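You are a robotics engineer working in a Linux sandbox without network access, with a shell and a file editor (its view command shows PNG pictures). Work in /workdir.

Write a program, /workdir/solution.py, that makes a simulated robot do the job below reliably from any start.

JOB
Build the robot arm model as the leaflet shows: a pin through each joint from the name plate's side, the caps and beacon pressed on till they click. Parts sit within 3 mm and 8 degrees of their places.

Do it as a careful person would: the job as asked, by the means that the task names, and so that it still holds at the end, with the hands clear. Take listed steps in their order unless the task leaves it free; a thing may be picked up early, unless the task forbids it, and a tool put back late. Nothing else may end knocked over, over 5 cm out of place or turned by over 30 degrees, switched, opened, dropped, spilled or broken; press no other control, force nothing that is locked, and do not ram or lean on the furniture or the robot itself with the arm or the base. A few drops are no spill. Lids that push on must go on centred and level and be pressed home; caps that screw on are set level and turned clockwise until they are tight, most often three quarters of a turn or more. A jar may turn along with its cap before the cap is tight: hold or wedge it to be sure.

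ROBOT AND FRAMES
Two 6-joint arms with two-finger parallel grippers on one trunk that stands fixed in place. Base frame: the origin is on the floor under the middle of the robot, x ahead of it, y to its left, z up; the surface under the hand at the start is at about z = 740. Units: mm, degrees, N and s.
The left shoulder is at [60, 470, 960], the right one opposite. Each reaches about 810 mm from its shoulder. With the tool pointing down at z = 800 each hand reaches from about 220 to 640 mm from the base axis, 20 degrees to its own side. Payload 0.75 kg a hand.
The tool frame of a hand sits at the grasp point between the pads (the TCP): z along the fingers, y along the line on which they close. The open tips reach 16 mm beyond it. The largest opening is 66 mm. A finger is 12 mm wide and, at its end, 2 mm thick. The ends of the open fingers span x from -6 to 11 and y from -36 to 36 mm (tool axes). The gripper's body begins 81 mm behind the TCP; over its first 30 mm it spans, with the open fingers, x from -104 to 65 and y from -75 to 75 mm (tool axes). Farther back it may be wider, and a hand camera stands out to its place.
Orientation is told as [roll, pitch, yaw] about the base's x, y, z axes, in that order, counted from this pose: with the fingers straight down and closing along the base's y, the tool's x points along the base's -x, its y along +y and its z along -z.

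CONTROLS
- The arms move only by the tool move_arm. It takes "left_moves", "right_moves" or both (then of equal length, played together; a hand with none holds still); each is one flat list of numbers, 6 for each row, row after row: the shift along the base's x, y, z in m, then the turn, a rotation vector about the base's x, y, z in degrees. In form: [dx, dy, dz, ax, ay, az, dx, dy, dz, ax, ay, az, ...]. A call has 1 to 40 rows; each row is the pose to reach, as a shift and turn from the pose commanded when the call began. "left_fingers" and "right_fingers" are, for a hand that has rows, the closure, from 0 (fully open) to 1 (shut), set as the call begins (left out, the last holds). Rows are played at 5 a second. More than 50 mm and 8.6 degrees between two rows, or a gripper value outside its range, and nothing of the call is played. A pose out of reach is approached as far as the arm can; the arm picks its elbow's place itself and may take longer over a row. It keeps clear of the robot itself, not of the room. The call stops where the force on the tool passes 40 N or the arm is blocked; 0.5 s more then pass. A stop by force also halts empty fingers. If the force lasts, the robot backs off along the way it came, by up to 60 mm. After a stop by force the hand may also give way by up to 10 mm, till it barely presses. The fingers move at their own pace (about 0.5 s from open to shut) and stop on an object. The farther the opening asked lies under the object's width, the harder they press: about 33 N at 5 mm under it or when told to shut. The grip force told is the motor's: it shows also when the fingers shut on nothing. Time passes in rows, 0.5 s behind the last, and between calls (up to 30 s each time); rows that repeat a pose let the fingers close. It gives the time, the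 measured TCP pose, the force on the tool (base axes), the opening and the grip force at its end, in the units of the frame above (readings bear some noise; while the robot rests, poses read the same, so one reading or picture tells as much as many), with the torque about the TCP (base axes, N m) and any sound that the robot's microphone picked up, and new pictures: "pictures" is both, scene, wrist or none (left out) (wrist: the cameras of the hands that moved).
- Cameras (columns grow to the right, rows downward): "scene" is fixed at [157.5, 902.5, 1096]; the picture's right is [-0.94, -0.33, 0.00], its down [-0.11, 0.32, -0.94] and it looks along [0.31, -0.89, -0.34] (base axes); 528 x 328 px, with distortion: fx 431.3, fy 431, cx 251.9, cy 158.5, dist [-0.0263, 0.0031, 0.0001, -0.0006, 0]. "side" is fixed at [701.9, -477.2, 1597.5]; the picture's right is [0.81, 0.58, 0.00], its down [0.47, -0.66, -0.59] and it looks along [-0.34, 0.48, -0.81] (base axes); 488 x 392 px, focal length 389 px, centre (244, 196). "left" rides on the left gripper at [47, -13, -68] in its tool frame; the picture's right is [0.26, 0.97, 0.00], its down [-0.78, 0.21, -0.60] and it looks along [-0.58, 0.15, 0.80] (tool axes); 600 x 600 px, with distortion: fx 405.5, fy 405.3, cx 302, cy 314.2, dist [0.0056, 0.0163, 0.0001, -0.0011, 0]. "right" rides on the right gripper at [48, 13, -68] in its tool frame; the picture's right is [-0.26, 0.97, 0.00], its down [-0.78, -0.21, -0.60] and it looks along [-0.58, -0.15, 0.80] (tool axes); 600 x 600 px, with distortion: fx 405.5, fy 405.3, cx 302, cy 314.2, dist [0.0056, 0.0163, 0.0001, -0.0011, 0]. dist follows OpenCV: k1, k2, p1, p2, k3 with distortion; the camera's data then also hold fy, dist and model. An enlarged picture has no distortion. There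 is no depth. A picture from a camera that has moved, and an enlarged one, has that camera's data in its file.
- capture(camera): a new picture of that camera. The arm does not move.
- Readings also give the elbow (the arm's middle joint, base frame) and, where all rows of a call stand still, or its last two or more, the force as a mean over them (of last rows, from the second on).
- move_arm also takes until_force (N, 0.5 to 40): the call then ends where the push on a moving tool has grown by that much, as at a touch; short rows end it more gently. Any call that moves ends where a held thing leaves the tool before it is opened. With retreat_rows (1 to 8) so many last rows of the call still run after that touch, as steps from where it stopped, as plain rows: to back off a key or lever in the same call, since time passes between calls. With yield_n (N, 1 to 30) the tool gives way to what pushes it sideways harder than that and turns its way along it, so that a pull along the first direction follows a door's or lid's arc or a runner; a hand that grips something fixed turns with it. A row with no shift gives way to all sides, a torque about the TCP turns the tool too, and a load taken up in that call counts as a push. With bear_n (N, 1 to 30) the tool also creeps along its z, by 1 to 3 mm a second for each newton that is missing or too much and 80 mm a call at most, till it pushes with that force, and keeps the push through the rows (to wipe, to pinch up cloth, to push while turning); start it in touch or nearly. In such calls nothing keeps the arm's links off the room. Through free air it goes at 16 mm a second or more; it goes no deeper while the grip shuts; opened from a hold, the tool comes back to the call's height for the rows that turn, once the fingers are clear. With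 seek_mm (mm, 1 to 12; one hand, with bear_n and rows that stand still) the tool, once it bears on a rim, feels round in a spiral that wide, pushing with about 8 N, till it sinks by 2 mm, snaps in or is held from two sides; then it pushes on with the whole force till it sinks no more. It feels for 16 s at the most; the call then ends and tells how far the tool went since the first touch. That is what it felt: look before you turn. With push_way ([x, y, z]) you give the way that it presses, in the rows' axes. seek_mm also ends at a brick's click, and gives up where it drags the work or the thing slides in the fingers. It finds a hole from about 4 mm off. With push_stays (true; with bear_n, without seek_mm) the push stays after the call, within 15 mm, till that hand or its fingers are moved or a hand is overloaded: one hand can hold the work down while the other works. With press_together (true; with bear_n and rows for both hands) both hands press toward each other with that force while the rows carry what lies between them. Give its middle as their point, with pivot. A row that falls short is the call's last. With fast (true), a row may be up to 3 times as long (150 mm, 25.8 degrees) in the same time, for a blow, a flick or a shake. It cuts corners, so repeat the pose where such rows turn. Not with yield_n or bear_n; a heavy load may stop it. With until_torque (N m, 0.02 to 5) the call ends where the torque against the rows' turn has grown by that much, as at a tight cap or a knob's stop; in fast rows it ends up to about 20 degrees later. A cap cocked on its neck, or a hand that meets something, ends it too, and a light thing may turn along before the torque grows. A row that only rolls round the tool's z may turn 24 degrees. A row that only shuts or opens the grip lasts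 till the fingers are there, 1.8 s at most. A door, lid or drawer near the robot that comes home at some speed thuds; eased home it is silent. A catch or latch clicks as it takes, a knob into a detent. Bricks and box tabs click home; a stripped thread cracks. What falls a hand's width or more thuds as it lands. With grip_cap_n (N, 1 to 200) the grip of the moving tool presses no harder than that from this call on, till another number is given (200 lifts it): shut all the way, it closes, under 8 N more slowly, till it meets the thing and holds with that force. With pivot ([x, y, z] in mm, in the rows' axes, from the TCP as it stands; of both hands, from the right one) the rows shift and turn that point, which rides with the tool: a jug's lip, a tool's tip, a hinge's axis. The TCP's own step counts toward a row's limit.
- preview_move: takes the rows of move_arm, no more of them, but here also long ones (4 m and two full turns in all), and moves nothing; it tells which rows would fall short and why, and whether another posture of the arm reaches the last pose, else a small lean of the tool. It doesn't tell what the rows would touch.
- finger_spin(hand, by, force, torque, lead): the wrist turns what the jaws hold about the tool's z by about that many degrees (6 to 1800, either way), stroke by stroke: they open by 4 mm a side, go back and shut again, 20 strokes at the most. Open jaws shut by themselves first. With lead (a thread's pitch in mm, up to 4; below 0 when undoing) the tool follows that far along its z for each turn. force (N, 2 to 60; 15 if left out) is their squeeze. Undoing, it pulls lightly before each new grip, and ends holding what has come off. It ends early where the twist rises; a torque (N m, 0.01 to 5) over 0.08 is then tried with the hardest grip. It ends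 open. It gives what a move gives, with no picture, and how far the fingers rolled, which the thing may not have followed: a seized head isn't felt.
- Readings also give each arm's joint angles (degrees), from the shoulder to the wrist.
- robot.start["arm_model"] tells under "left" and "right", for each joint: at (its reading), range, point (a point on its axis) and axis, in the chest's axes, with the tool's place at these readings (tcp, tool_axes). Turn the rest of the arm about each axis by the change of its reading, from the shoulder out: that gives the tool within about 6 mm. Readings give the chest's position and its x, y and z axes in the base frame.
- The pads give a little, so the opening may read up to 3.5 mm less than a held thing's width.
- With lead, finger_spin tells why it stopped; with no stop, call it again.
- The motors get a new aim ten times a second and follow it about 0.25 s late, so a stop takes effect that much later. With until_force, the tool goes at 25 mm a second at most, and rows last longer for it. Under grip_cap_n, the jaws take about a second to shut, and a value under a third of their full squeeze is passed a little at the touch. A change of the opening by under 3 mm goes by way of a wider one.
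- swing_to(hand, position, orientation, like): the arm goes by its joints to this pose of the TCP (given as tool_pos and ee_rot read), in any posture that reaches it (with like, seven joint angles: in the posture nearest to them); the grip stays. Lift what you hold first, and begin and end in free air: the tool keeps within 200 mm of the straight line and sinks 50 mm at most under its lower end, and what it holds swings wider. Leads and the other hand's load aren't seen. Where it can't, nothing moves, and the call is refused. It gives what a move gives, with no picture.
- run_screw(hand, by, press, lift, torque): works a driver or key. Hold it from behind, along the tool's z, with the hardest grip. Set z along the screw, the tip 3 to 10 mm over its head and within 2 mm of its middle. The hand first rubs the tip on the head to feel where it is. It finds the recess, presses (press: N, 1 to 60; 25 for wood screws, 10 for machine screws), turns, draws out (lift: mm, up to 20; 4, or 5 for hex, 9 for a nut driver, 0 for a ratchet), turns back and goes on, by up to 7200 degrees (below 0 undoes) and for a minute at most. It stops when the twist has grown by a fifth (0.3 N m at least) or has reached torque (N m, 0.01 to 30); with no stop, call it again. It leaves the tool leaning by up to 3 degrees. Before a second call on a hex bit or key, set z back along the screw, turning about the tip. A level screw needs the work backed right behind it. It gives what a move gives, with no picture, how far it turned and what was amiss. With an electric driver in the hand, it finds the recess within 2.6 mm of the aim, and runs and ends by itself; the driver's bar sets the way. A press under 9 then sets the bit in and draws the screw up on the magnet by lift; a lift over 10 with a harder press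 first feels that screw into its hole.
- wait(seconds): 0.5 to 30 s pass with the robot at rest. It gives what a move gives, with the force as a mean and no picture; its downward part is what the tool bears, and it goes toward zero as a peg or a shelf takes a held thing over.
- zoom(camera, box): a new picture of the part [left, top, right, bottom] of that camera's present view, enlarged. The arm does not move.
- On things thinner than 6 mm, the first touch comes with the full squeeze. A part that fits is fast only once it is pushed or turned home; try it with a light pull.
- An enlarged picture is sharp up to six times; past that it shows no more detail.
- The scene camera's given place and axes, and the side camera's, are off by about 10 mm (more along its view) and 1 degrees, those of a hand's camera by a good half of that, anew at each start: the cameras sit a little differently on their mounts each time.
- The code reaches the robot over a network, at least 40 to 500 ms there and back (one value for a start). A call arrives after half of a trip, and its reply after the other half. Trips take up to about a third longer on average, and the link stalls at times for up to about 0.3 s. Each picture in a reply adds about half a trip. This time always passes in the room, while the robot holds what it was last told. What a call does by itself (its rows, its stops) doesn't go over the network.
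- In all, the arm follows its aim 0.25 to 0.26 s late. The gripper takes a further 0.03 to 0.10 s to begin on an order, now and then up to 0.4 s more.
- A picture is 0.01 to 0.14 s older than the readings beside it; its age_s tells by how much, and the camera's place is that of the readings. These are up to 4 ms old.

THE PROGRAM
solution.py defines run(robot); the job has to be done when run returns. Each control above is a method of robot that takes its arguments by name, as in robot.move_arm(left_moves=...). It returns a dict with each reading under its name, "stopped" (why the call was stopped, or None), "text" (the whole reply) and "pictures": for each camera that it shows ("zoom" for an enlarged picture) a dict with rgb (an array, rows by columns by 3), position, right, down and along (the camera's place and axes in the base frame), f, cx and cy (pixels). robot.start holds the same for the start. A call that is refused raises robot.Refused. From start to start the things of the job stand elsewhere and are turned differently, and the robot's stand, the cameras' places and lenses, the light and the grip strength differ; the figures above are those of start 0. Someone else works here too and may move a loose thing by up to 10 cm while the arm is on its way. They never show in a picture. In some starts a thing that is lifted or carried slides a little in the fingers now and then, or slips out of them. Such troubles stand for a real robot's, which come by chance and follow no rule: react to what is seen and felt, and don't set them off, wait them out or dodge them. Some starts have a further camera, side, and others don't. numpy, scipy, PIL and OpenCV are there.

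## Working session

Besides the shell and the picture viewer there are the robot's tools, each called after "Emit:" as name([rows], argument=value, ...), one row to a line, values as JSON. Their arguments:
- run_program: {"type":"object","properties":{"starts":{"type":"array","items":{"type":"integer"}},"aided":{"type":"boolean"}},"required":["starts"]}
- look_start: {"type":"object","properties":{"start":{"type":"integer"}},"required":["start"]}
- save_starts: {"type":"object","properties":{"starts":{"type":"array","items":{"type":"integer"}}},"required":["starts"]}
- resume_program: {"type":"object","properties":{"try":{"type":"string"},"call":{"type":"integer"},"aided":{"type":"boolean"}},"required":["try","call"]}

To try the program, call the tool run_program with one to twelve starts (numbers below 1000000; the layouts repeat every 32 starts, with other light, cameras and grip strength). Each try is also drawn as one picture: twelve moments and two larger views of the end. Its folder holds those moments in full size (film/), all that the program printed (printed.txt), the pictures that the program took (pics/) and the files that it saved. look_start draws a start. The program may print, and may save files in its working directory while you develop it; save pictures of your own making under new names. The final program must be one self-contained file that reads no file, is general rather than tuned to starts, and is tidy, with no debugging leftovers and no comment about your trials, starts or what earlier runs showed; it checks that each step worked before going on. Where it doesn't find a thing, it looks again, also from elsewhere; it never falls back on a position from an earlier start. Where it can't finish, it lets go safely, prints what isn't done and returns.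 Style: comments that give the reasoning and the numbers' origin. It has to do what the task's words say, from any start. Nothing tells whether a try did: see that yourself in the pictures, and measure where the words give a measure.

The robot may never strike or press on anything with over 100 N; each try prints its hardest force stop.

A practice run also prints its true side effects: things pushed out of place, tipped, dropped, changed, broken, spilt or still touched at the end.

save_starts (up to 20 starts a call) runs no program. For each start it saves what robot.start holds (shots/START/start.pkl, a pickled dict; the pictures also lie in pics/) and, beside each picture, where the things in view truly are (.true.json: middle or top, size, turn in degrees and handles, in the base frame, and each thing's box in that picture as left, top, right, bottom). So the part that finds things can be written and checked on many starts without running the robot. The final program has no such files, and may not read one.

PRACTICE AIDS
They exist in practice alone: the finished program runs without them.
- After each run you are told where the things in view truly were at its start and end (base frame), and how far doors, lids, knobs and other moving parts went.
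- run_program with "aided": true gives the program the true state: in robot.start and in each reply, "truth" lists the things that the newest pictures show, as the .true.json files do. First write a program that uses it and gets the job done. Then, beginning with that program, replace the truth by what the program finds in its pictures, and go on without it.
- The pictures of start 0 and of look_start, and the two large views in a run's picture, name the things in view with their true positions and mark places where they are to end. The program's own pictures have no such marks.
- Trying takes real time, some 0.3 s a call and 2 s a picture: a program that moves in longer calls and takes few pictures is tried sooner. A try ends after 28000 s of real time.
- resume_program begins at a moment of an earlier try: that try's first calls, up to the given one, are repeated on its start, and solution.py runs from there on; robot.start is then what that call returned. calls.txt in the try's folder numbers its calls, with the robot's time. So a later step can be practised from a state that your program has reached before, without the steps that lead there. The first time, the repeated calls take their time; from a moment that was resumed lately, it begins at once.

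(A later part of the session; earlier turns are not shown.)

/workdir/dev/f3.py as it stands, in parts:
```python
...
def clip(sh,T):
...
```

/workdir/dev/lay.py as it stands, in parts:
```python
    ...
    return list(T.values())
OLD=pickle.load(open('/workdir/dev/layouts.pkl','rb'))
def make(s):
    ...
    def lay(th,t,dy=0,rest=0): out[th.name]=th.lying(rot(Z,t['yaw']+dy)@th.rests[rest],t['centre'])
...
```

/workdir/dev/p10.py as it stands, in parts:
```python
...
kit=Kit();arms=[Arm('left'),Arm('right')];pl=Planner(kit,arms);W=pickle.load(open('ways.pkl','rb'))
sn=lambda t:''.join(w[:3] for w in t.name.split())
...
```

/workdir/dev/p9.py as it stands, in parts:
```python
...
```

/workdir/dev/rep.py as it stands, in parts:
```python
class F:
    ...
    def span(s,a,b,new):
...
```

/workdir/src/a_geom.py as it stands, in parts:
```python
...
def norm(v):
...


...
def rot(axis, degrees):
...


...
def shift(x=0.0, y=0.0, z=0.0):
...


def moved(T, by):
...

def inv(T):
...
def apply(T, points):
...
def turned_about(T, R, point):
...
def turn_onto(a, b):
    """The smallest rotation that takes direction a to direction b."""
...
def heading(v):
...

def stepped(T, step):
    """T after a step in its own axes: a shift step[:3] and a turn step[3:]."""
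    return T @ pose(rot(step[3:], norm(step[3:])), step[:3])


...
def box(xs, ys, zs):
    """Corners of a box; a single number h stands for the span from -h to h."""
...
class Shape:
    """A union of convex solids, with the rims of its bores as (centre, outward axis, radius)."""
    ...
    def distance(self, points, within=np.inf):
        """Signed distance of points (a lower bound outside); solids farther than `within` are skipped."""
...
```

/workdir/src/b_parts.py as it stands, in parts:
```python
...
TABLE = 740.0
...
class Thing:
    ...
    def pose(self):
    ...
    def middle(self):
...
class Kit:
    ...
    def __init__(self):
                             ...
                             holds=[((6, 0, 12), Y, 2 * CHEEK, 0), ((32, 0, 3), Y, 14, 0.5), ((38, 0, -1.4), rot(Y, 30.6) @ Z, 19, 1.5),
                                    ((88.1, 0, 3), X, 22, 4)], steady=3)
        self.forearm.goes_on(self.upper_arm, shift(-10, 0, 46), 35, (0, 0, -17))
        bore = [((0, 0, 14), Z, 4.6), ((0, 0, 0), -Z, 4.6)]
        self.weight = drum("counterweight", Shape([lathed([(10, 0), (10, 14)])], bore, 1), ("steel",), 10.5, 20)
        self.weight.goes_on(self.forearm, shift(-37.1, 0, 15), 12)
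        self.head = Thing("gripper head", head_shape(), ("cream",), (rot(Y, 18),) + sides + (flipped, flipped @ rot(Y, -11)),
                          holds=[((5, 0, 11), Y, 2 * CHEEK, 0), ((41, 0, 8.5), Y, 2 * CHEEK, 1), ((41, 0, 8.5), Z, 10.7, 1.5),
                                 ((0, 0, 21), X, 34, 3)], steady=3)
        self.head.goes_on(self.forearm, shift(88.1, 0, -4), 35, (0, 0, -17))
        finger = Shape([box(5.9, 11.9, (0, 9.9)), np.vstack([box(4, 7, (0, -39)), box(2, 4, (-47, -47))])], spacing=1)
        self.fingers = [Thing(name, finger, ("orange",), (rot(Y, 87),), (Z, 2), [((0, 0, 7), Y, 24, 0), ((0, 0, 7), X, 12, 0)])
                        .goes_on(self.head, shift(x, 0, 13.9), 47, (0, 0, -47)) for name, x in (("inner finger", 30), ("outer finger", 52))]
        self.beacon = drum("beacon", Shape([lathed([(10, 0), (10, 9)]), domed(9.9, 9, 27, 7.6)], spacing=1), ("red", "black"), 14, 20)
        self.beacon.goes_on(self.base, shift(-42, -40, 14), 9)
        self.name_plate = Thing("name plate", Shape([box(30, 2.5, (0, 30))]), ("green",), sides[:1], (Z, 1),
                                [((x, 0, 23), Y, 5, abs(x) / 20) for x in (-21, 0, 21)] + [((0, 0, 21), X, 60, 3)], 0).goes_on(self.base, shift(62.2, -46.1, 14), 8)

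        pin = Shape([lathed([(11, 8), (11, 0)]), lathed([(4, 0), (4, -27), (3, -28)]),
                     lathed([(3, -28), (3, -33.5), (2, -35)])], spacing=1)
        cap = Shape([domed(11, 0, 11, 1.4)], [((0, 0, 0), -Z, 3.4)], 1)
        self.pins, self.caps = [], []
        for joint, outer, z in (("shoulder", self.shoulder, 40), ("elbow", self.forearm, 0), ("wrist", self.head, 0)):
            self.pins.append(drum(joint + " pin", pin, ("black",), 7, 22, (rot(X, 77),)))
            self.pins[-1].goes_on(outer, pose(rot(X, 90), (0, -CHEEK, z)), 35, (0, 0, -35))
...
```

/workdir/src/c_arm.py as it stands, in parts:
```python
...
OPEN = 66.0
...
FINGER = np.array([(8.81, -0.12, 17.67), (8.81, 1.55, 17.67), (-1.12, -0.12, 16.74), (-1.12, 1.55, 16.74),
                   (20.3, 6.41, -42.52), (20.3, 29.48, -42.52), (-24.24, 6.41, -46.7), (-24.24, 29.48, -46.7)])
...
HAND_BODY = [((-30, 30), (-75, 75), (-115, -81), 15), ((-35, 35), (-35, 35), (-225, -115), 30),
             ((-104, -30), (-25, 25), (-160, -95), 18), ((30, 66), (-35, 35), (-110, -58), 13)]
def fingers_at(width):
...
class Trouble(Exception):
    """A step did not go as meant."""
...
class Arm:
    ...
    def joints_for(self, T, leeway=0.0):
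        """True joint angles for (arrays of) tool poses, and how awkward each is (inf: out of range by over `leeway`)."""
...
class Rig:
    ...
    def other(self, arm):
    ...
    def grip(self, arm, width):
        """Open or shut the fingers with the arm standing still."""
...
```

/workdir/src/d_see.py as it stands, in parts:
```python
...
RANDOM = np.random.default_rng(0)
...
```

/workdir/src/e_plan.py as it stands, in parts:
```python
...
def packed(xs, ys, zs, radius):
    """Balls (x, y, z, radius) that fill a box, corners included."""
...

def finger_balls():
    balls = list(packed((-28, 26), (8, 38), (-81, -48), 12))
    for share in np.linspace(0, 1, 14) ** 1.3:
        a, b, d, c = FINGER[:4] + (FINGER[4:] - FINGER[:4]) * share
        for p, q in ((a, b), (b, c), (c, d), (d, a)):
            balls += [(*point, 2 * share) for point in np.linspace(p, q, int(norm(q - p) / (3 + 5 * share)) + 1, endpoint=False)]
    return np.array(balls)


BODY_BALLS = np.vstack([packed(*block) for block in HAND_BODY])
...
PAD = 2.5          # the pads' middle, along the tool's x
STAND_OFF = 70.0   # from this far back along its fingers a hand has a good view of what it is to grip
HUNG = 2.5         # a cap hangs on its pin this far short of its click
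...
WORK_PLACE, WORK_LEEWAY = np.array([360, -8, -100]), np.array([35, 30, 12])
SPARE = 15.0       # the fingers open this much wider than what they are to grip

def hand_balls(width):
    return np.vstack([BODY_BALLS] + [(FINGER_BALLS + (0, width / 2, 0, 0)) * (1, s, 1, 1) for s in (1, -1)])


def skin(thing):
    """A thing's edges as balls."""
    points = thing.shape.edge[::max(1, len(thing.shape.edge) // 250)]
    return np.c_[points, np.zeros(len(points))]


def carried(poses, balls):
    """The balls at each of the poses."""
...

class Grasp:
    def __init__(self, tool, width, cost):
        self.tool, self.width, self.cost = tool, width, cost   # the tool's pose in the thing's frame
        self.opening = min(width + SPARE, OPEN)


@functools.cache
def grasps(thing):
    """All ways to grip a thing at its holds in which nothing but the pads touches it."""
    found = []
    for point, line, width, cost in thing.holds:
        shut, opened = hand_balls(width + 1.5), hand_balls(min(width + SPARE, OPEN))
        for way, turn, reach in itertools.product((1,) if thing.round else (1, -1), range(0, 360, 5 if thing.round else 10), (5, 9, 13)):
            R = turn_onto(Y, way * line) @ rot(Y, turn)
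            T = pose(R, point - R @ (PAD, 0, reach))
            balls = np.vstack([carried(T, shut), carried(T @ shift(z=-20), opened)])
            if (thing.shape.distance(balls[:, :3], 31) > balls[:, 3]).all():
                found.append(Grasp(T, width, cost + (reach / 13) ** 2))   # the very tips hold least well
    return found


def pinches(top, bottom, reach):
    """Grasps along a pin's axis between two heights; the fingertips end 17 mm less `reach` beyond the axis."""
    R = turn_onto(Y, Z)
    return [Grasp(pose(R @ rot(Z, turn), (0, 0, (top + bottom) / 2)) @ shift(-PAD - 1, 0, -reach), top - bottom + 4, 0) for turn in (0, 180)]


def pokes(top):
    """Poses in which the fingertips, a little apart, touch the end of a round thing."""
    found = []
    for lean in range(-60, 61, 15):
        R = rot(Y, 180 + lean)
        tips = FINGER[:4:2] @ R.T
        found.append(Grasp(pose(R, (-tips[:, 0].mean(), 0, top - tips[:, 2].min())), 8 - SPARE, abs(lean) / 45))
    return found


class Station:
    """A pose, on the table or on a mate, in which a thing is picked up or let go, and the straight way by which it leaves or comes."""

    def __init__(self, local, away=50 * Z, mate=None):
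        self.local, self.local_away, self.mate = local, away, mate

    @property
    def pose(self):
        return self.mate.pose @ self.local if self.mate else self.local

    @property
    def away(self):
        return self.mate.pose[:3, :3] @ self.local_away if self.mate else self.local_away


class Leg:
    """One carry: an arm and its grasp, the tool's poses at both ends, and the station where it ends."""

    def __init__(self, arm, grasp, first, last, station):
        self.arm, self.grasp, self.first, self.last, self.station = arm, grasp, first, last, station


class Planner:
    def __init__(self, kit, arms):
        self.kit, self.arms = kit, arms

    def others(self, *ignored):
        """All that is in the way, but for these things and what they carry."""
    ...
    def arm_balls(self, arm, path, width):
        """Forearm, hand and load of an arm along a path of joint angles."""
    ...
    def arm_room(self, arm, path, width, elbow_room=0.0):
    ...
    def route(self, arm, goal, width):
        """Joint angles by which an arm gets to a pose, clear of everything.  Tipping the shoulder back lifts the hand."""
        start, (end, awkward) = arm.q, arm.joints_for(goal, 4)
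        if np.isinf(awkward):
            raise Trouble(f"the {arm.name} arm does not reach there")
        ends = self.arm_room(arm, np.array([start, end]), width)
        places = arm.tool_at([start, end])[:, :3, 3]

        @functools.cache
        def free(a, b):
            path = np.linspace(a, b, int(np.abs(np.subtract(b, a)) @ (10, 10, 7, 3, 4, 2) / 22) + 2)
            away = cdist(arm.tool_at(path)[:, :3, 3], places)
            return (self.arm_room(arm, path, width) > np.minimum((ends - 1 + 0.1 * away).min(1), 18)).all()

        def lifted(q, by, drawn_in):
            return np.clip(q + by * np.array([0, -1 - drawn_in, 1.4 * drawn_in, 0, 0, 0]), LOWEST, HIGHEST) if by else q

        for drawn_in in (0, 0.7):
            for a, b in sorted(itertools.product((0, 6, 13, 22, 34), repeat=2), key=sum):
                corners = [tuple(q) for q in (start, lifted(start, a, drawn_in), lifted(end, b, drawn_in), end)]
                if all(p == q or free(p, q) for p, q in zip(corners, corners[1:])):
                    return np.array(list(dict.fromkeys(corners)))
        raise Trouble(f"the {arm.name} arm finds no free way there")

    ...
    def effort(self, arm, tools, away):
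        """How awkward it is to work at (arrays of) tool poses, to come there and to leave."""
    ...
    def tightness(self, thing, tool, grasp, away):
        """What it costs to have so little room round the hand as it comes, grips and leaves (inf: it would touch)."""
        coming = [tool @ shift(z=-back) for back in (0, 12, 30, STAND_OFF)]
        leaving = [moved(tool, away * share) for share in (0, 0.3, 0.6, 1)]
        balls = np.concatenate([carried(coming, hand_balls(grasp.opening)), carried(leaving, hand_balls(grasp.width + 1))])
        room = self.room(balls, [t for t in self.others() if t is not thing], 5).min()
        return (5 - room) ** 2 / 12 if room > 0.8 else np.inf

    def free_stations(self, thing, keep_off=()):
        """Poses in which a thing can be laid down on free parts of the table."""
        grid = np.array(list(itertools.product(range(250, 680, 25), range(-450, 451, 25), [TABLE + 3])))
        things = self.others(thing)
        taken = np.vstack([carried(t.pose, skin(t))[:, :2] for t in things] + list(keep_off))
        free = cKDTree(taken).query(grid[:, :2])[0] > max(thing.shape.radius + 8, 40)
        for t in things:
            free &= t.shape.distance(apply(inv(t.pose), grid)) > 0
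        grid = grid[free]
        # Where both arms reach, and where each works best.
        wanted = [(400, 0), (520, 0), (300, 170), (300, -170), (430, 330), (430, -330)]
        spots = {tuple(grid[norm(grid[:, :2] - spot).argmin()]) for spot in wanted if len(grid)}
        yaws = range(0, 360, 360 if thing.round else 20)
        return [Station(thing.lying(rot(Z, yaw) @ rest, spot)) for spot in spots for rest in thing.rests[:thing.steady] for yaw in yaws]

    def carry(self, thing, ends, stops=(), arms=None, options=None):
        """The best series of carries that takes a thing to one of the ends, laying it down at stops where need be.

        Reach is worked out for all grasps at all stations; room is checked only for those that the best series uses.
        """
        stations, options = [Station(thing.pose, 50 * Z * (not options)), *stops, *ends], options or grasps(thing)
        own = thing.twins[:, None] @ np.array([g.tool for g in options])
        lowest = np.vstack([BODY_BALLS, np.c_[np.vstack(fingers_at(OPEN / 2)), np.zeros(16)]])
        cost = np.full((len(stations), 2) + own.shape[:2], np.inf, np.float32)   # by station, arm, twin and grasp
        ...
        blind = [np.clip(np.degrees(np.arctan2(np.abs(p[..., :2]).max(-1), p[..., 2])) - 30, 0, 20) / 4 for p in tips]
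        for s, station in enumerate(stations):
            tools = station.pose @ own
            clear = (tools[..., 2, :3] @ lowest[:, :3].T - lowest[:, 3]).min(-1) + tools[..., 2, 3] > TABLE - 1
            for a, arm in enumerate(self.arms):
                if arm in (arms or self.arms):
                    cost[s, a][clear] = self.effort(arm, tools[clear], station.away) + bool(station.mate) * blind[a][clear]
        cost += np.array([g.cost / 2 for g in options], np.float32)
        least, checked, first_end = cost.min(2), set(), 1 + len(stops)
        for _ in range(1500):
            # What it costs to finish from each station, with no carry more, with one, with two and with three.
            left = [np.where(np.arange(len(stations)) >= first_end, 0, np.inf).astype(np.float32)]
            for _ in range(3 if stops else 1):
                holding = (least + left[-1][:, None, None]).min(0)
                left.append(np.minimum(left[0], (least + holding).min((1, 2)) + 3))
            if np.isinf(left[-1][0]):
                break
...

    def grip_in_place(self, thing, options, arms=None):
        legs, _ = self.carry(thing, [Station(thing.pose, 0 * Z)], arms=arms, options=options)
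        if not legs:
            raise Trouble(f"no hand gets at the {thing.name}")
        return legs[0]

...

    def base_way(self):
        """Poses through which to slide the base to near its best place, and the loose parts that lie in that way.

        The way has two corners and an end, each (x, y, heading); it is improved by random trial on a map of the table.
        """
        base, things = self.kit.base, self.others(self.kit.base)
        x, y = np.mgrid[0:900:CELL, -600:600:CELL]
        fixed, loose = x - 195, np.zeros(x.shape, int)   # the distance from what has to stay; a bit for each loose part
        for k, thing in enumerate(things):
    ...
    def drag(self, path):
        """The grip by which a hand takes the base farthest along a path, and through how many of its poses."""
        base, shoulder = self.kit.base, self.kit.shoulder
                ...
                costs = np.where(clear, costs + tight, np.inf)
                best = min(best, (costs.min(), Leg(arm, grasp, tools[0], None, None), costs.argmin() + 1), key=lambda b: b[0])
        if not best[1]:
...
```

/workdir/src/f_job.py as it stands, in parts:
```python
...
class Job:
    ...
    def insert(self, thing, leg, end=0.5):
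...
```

```bash
cd /workdir && cat > /tmp/e.py <<'E'
import sys; sys.path.insert(0,'/workdir/dev')
from rep import *
with F('src/b_parts.py') as r:
    r('''("green",), sides[:1], (Z, 1),
                                [((x, 0, 23), Y, 5, abs(x) / 20) for x in (-21, 0, 21)] + [((0, 0, 21), X, 60, 3)], 0)''','''("green",), sides[1:],
                                holds=[((0, 0, 23), Y, 5, 0), ((0, 0, 25), X, 60, 0)])''')
    r('''((0, 0, 21), X, 34, 3)], steady=3)''','''((0, 0, 21), X, 34, 3)], steady=4)''')
with F('src/a_geom.py') as r:
    r('''def stepped(T, step):''','''def level(T, height=0.0):
    return pose(rot(Z, heading(T[:, 0])), (*T[:2, 3], height))


def stepped(T, step):''')
with F('src/e_plan.py') as r:
    r.span('''class Grasp:''','''def pinches(''','''class Grasp:
    """The tool's pose in a thing's frame, the width between the pads, and how much wider than that the thing may prove."""

    def __init__(self, tool, width, cost=0.0, slack=0.0):
        self.tool, self.width, self.cost, self.slack = tool, width, cost, slack
        self.opening = min(width + SPARE + slack, OPEN)

    def clears(self, thing):
        """Whether nothing but the pads touches the thing."""
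        balls = np.vstack([carried(self.tool, hand_balls(min(self.width + 1.5 + 1.5 * self.slack, OPEN - 2))),
                           carried(self.tool @ shift(z=-20), hand_balls(self.opening))])
        return (thing.shape.distance(balls[:, :3], 31) > balls[:, 3]).all()

    def coming(self, tool):
        return carried([tool @ shift(z=-back) for back in (0, 12, 30, STAND_OFF)], hand_balls(self.opening))


@functools.cache
def grasps(thing):
    """All ways to grip a thing squarely at its holds.  The very tips of the fingers hold least well."""
    found, turns = [], range(0, 360, 5 if len(thing.holds) < 3 else 10)
    for (point, line, width, cost), way, turn, reach in itertools.product(thing.holds, (1, -1)[:2 - thing.round], turns, (5, 9, 13)):
        R = turn_onto(Y, way * line) @ rot(Y, turn)
        found.append(Grasp(pose(R, point - R @ (PAD, 0, reach)), width, cost + (reach / 13) ** 2))
    return [grasp for grasp in found if grasp.clears(thing)]


def rough_grasps(thing):
    """Ways to grip a thing askew, good enough to fetch it from where no hand gets at it squarely."""
    up = thing.pose[2, :3]
    found = [Grasp(turned_about(twin @ g.tool, rot(up, turn), apply(twin @ g.tool, (PAD, 0, 9))), g.width, g.cost + abs(turn) / 4, 12)
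             for g in grasps(thing) for twin in thing.twins[:2] for turn in (-33, -22, -11, 11, 22, 33) if (twin @ g.tool)[:3, 2] @ up < -0.3]
    return [grasp for grasp in found if grasp.clears(thing)]


''')
    r('''top - bottom + 4, 0) for turn''','''top - bottom + 4) for turn''')
    r('''    balls = list(packed((-28, 26), (8, 38), (-81, -48), 12))''','''    balls = list(packed(*KNUCKLE, 12))''')
    r('''def finger_balls():''','''KNUCKLE = (-28, 26), (8, 38), (-81, -48)   # what joins a finger to its rail


def finger_balls():''')
    r('''def skin(thing):''','''@functools.cache
def hand_shape(width, opening):
    """All that a hand takes up while its fingers move between two widths."""
    swept = [np.vstack([(solid + (0, w / 2, 0)) * (1, s, 1) for w in (width, opening)]) for solid in (FINGER, box(*KNUCKLE)) for s in (1, -1)]
    return Shape(swept + [box(*spans) for *spans, _ in HAND_BODY], spacing=100)


def skin(thing):''')
    r('''def hand_balls(width):''','''@functools.lru_cache(32)
def hand_balls(width):''')
    r('''    """A pose, on the table or on a mate, in which''','''    """A pose, in the room or on a mate, in which''')
    r('''    """One carry: an arm and its grasp, the tool's poses at both ends, and the station where it ends."""

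    def __init__(self, arm, grasp, first, last, station):''','''    """One carry: an arm and its grasp, the tool's poses at both ends, and the station where it ends (None: the other hand)."""

    def __init__(self, arm, grasp, first, last=None, station=None):''')
    r('''Leg(arm, grasp, tools[0], None, None)''','''Leg(arm, grasp, tools[0])''')
    r('''        for drawn_in in (0, 0.7):
            for a, b in sorted(itertools.product((0, 6, 13, 22, 34), repeat=2), key=sum):
                corners = [tuple(q) for q in (start, lifted(start, a, drawn_in), lifted(end, b, drawn_in), end)]
''','''        behind, awkward = arm.joints_for(goal @ shift(z=-50))
        for near, drawn_in in itertools.product([end, behind] if awkward < np.inf else [end], (0, 0.7)):
            for a, b in sorted(itertools.product((0, 6, 13, 22, 34), repeat=2), key=sum):
                corners = [tuple(q) for q in (start, lifted(start, a, drawn_in), lifted(near, b, drawn_in), near, end)]
''')
    r.span('''        coming = [tool @ shift''','''        return (5 - room)''','''        leaving = carried([moved(tool, away * share) for share in (0, 0.3, 0.6, 1)], hand_balls(grasp.width + 1))
        room = self.room(np.concatenate([grasp.coming(tool), leaving]), [t for t in self.others() if t is not thing], 5).min()
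''')
    r.span('''    def free_stations(self''','''        grid = np.array''','''    def free_stations(self, thing, rests=None):
        """Poses in which a thing can be laid down on free parts of the table."""
''')
    r('''        taken = np.vstack([carried(t.pose, skin(t))[:, :2] for t in things] + list(keep_off))
''','''        taken = np.vstack([carried(t.pose, skin(t)) for t in things] + [carried(T, skin(self.kit.base)) for T in self.base_path])[:, :2]
''')
    r('''for spot in spots for rest in thing.rests[:thing.steady] for yaw''','''for spot in spots for rest in rests or thing.rests[:thing.steady] for yaw''')
    r('''        self.kit, self.arms = kit, arms
''','''        self.kit, self.arms = kit, arms
        self.base_path = []   # poses through which the base has yet to slide
''')
    r.span('''    def carry(self''','''        least, checked, first_end''','''    def reach_costs(self, thing, stations, options):
        """The tool's poses in a thing's frame, by twin and grasp, and their costs by station, arm, twin and grasp."""
        own = thing.twins[:, None] @ np.array([g.tool for g in options])
        lowest = np.vstack([BODY_BALLS, np.c_[np.vstack(fingers_at(OPEN / 2)), np.zeros(16)]])
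        cost = np.full((len(stations), 2) + own.shape[:2], np.inf, np.float32)
        # A hand should see the point where its part meets the mate; its camera takes in 36 degrees to each side.
        tips = [np.linalg.inv(own @ arm.design_mount) @ np.r_[thing.tip - 10 * Z, 1] for arm in self.arms]
        blind = [np.clip(np.degrees(np.arctan2(np.abs(p[..., :2]).max(-1), p[..., 2])) - 30, 0, 20) / 4 for p in tips]
        for s, station in enumerate(stations):
            tools = station.pose @ own
            clear = (tools[..., 2, :3] @ lowest[:, :3].T - lowest[:, 3]).min(-1) + tools[..., 2, 3] > TABLE - 1
            for a, arm in enumerate(self.arms):
                cost[s, a][clear] = self.effort(arm, tools[clear], station.away) + bool(station.mate) * blind[a][clear]
        return own, cost + np.array([g.cost / 2 for g in options], np.float32)

    def carry(self, thing, options, ends, stops=(), lift=50):
        """The best series of carries that takes a thing to one of the ends, laying it down at stops where need be.

        Reach is worked out for all grasps at all stations; room is checked only for those that the best series uses.
        """
        if not options:
            return [], np.inf
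        stations = [Station(thing.pose, lift * Z), *stops, *ends]
        own, cost = self.reach_costs(thing, stations, options)
        checked = set()
        if thing.parent in self.arms:
            cost[0] = np.inf
            cost[0, self.arms.index(thing.parent), 0, 0], checked = 0, {(0, 0, 0)}
''')
    r('''        least, checked, first_end = cost.min(2), set(), 1 + len(stops)''','''        least, first_end = cost.min(2), 1 + len(stops)''')
    r.span('''    def grip_in_place(self''','''    def base_way(''','''    def grips(self, thing, station, arm):
        """The ways in which an arm can hold a thing at a station: (cost, grasp, the tool's pose)."""
        options = grasps(thing)
        own, cost = self.reach_costs(thing, [station], options)
        tools, cost = station.pose @ own, cost[0, self.arms.index(arm)]
        found = [(cost[twin, g] + self.tightness(thing, tools[twin, g], options[g], station.away), options[g], tools[twin, g])
                 for g, twin in enumerate(cost.argmin(0)) if cost[twin, g] < 10]
        return [grip for grip in found if grip[0] < np.inf]

    def meeting(self, thing, tools):
        """A pose in free air in which both arms hold a thing at ease, given each one's tool in the thing's frame."""
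        poses = np.tile(np.eye(4), (3000, 1, 1))
        poses[:, :3, :3] = Rotation.random(len(poses), RANDOM).as_matrix()
        poses[:, :3, 3] = RANDOM.uniform((300, -150, 930), (580, 150, 1130), (len(poses), 3))
        costs, joints = 0, {}
        for arm, tool in tools.items():
            both = poses[:, None] @ np.array([tool, tool @ shift(z=-STAND_OFF)])
            joints[arm], awkward = arm.joints_for(both)
            costs = costs + awkward.sum(1) + both[:, 0, :3, 2] @ (0, 2 * arm.side, 1)   # each from its own side, and from above
        for k in np.argsort(costs)[:80]:
            balls = np.vstack([carried(poses[k], skin(thing)), *(np.vstack(self.arm_balls(arm, joints[arm][k], OPEN)) for arm in tools)])
            if costs[k] < 4 and self.room(balls, self.others(thing), 50) > 45:
                return poses[k]

    def hand_over(self, thing):
        """The best way to bring a part to its seat by passing it from hand to hand, which also turns it any way."""
        best, seat = ([], np.inf), self.seat(thing)
        for giver, taker in (self.arms, self.arms[::-1]):
            firsts = [(*grip, inv(thing.pose) @ grip[2]) for grip in self.grips(thing, Station(thing.pose), giver)]
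            lasts = [(*grip, twin @ grip[1].tool) for grip in (self.grips(thing, seat, taker) if firsts else ())
                     for twin in thing.twins[::3 if thing.round else 1]]
            if not lasts:
                continue
            # Pairs whose hands and fingertips are far apart are the likeliest to keep clear of each other.
            hands, tips = (cdist(*([apply(grip[3], z * Z) for grip in side] for side in (firsts, lasts))) for z in (-100, 10))
            costs = np.add.outer(*([grip[0] for grip in side] for side in (firsts, lasts))) + 4 * np.exp(-tips / 20) + (140 / hands.clip(1)) ** 4
            for i, j in zip(*np.unravel_index(np.argsort(costs, None)[:2500], costs.shape)):
                (_, first, picked, given), (_, last, seated, taken), cost = firsts[i], lasts[j], costs[i, j] + 3
                if cost > best[1] - 0.5:
                    break
                balls = np.vstack(last.coming(inv(given) @ taken)[::2])
                room = (hand_shape(first.width, first.opening).distance(balls[:, :3], 45) - balls[:, 3]).min()
                cost += max(12 - room, 0) ** 2 / 16
                if room > 3 and cost < best[1] - 0.5 and (T := self.meeting(thing, {giver: given, taker: taken})) is not None:
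                    best = [Leg(giver, first, picked, T @ given), Leg(taker, last, T @ taken, seated, seat)], cost
        return best

    def seat(self, thing):
        short = HUNG * (thing in self.kit.caps)
        return Station(thing.seat @ shift(z=short), thing.seat[:3, 2] * (thing.depth + min(20, 4 + thing.depth + 3 * short)), thing.mate)

    def way_to_seat(self, thing):
        """Straight if that is easy, else by way of the table or of the other hand."""
        ways = [self.carry(thing, grasps(thing), [self.seat(thing)])]
        if ways[0][1] > (14 if thing.parent else 8):   # what comes from a tray would roll or topple on the table
            legs, cost = self.carry(thing, grasps(thing), [self.seat(thing)], self.free_stations(thing))
            ways.append((legs, cost + 6 * bool(thing.parent)))
            if ways[1][1] > 8:
                ways.append(self.hand_over(thing))
        self.cost = [round(float(w[1]), 1) for w in ways]#DEV
        return min(ways, key=lambda way: way[1])[0]

    def way_aside(self, thing):
        stations = self.free_stations(thing)
        return self.carry(thing, grasps(thing), stations)[0] or self.carry(thing, rough_grasps(thing), stations)[0]

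    def loose_parts(self, near):
        """The other parts that lie about, nearest first."""
        return sorted((t for t in self.others(near) if t.mate and not t.parent), key=lambda t: norm(t.middle - near.middle) - t.shape.radius)

    def lying_on(self, thing):
        """The parts that would be lifted along with this one."""
        lifted = carried([moved(thing.pose, up * Z) for up in range(6, 50, 4)], skin(thing))
        return [t for t in self.loose_parts(thing) if t.middle[2] > thing.middle[2] and self.room(lifted, [t]).min() < 0.5]

    def poke(self, thing, arms):
        """A pose in which a hand's fingertips stand against the top of a round thing."""
        options = pokes(thing.shape.high[2])
        tools = thing.pose @ thing.twins[:, None] @ np.array([g.tool for g in options])
        choices = []
        for arm in arms:
            joints, awkward = arm.joints_for(tools[:, :, None] @ np.array([shift(z=-6), shift(z=-STAND_OFF)]))
            # The camera sees most from above the fingers.
            costs = awkward.sum(2) + [g.cost for g in options] + tools[..., 2, 2] - tools[..., 2, 0]
            choices += [(costs[k, g], joints[k, g], Leg(arm, options[g], tools[k, g])) for k, g in np.argwhere(costs < np.inf)]
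        for _, joints, leg in sorted(choices, key=lambda c: c[0]):
            if self.arm_room(leg.arm, joints, leg.grasp.opening, 35).min() > 2.5:
                return leg
        raise Trouble(f"no hand gets behind the {thing.name}")

''')
E
python /tmp/e.py; python - <<'E'
import sys; sys.path.insert(0,'/workdir/dev')
from rep import *
with F('src/e_plan.py') as r:
    r('''WORK_PLACE, WORK_LEEWAY = np.array([360, -8, -100]), np.array([35, 30, 12])''','''WORK_PLACE, WORK_LEEWAY = np.array([372, -10, -100]), np.array([35, 35, 15])''')
    r('''            off[:, 2] = (off[:, 2] + 180) % 360 - 180
            return (((off / WORK_LEEWAY) ** 2).sum(1) + norm(np.diff(path, axis=1) * (1, 1, 1.5)).sum(1) / 400 + 1.5 * hit.sum(1)
                    + (np.clip(12 - room, 0, None) ** 2).mean(1) * 20 + np.exp(-room / 15).mean(1) * 3 + np.exp(-room[:, -1] / 15) * 4), hit
''','''            off[:, 2] = (off[:, 2] + 180) % 360 - 180
            # The hand that sets the name plate needs this much room between the model and the robot's platform.
            cramped = np.clip(182 - ways[:, -1, 0] - (np.exp(1j * np.radians(ways[:, -1, 2:])) * (62 - 174j, -8 - 174j)).real.min(1), 0, None)
            place = ((off / WORK_LEEWAY) ** 2).sum(1) + (cramped / 3) ** 2 + np.exp(-room[:, -1] / 15) * 4
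            way = norm(np.diff(path, axis=1) * (1, 1, 1.5)).sum(1) / 400 + (np.clip(12 - room, 0, None) ** 2 * 20 + np.exp(-room / 15) * 3).mean(1)
            return place + way + 1.5 * hit.sum(1), hit
''')
with F('dev/p10.py') as r:
    r('''            legs,c=pl.carry(b,pl.free_stations(b,carried(path[::3],skin(kit.base))[...,:2]))''','''            pl.base_path=path[::3];legs=pl.way_aside(b);pl.base_path=[]''')
    r('''            legs,c=pl.way_to_seat(t)
            if c>6 or len(legs)>1: o+=f" {sn(t)}:{''.join(l.arm.name[0] for l in legs)}{c:.0f}"''','''          for k in range(3):
            for b in pl.lying_on(t):
                legs=pl.way_aside(b);o+=f' OFF{sn(b)}{len(legs)}';b.local=legs[-1].station.pose if legs else None
            legs=pl.way_to_seat(t);c=min(pl.cost)
            if c>6 or len(legs)>1: o+=f" {sn(t)}:{''.join(l.arm.name[0]+'>'*(l.station is None) for l in legs)}{c:.0f}"
            if legs or t.parent: break
            legs=pl.way_aside(t)
            if not legs: o+='!!';break
            t.local=legs[-1].station.pose''')
with F('dev/lay.py') as r:
    r('''pose(p=(700,30,740))''','''pose(p=(715,-35,740))''')
E
cd dev; python lay.py >/dev/null; OMP_NUM_THREADS=1 python p9.py | sort -n | cut -d' ' -f1-5 | sed 's/\[.[a-z].*//;s/\[\].*//' | tr -d '.' | tr '\n' ';'
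```

```text
0 [371 -20] -100 ;1 [368 -20] -100 ;2 [372 -12] -100 ;3 [366  -1] -98;4 [370 -22] -100 ;5 [372 -15] -99 ;6 [367 -34] -100 ;7 [380 -30] -100 ;8 [390 -23] -102 ;9 [366 -16] -104 ;10 [371 -13] -101 ;11 [369 -10] -101 ;12 [356 -42] -88 ;13 [369 -27] -100 ;14 [368 -32] -98 ;15 [369 -17] -100 ;16 [371 -22] -100 ;17 [370 -22] -100 ;18 [372 -16] -100 ;19 [355 -18] -80 ;20 [367 -29] -102 ;21 [371 -14] -100 ;22 [368 -45] -101 ;23 [370 -26] -101 ;24 [379   9];25 [371 -24] -101 ;26 [366 -11] -98 ;27 [372 -21] -102 ;28 [372 -75] -98 ;29 [369 -22] -101 ;30 [371 -23] -101 ;31 [372 -12] -100 ;
```

```bash
cd /workdir/dev; (OMP_NUM_THREADS=1 python p10.py "range(32)" > /tmp/p10.txt 2>&1 &) ; sleep 100; cat /tmp/p10.txt
```

```text
grasps 4.903354583
0 upparm:l>r6 grihea:ll10 14s
1 upparm:l>r6 17s
2 upparm:l>r7 13s
4 cub:lr6 sho:ll6 upparm:l>r6 cou:inf!! 19s
3 upparm:inf upparm:l>r6 shopin:rr12 for:ll6 elbpin:rr12 42s
5 OFFgrihea1 upparm:r>l7 17s
```

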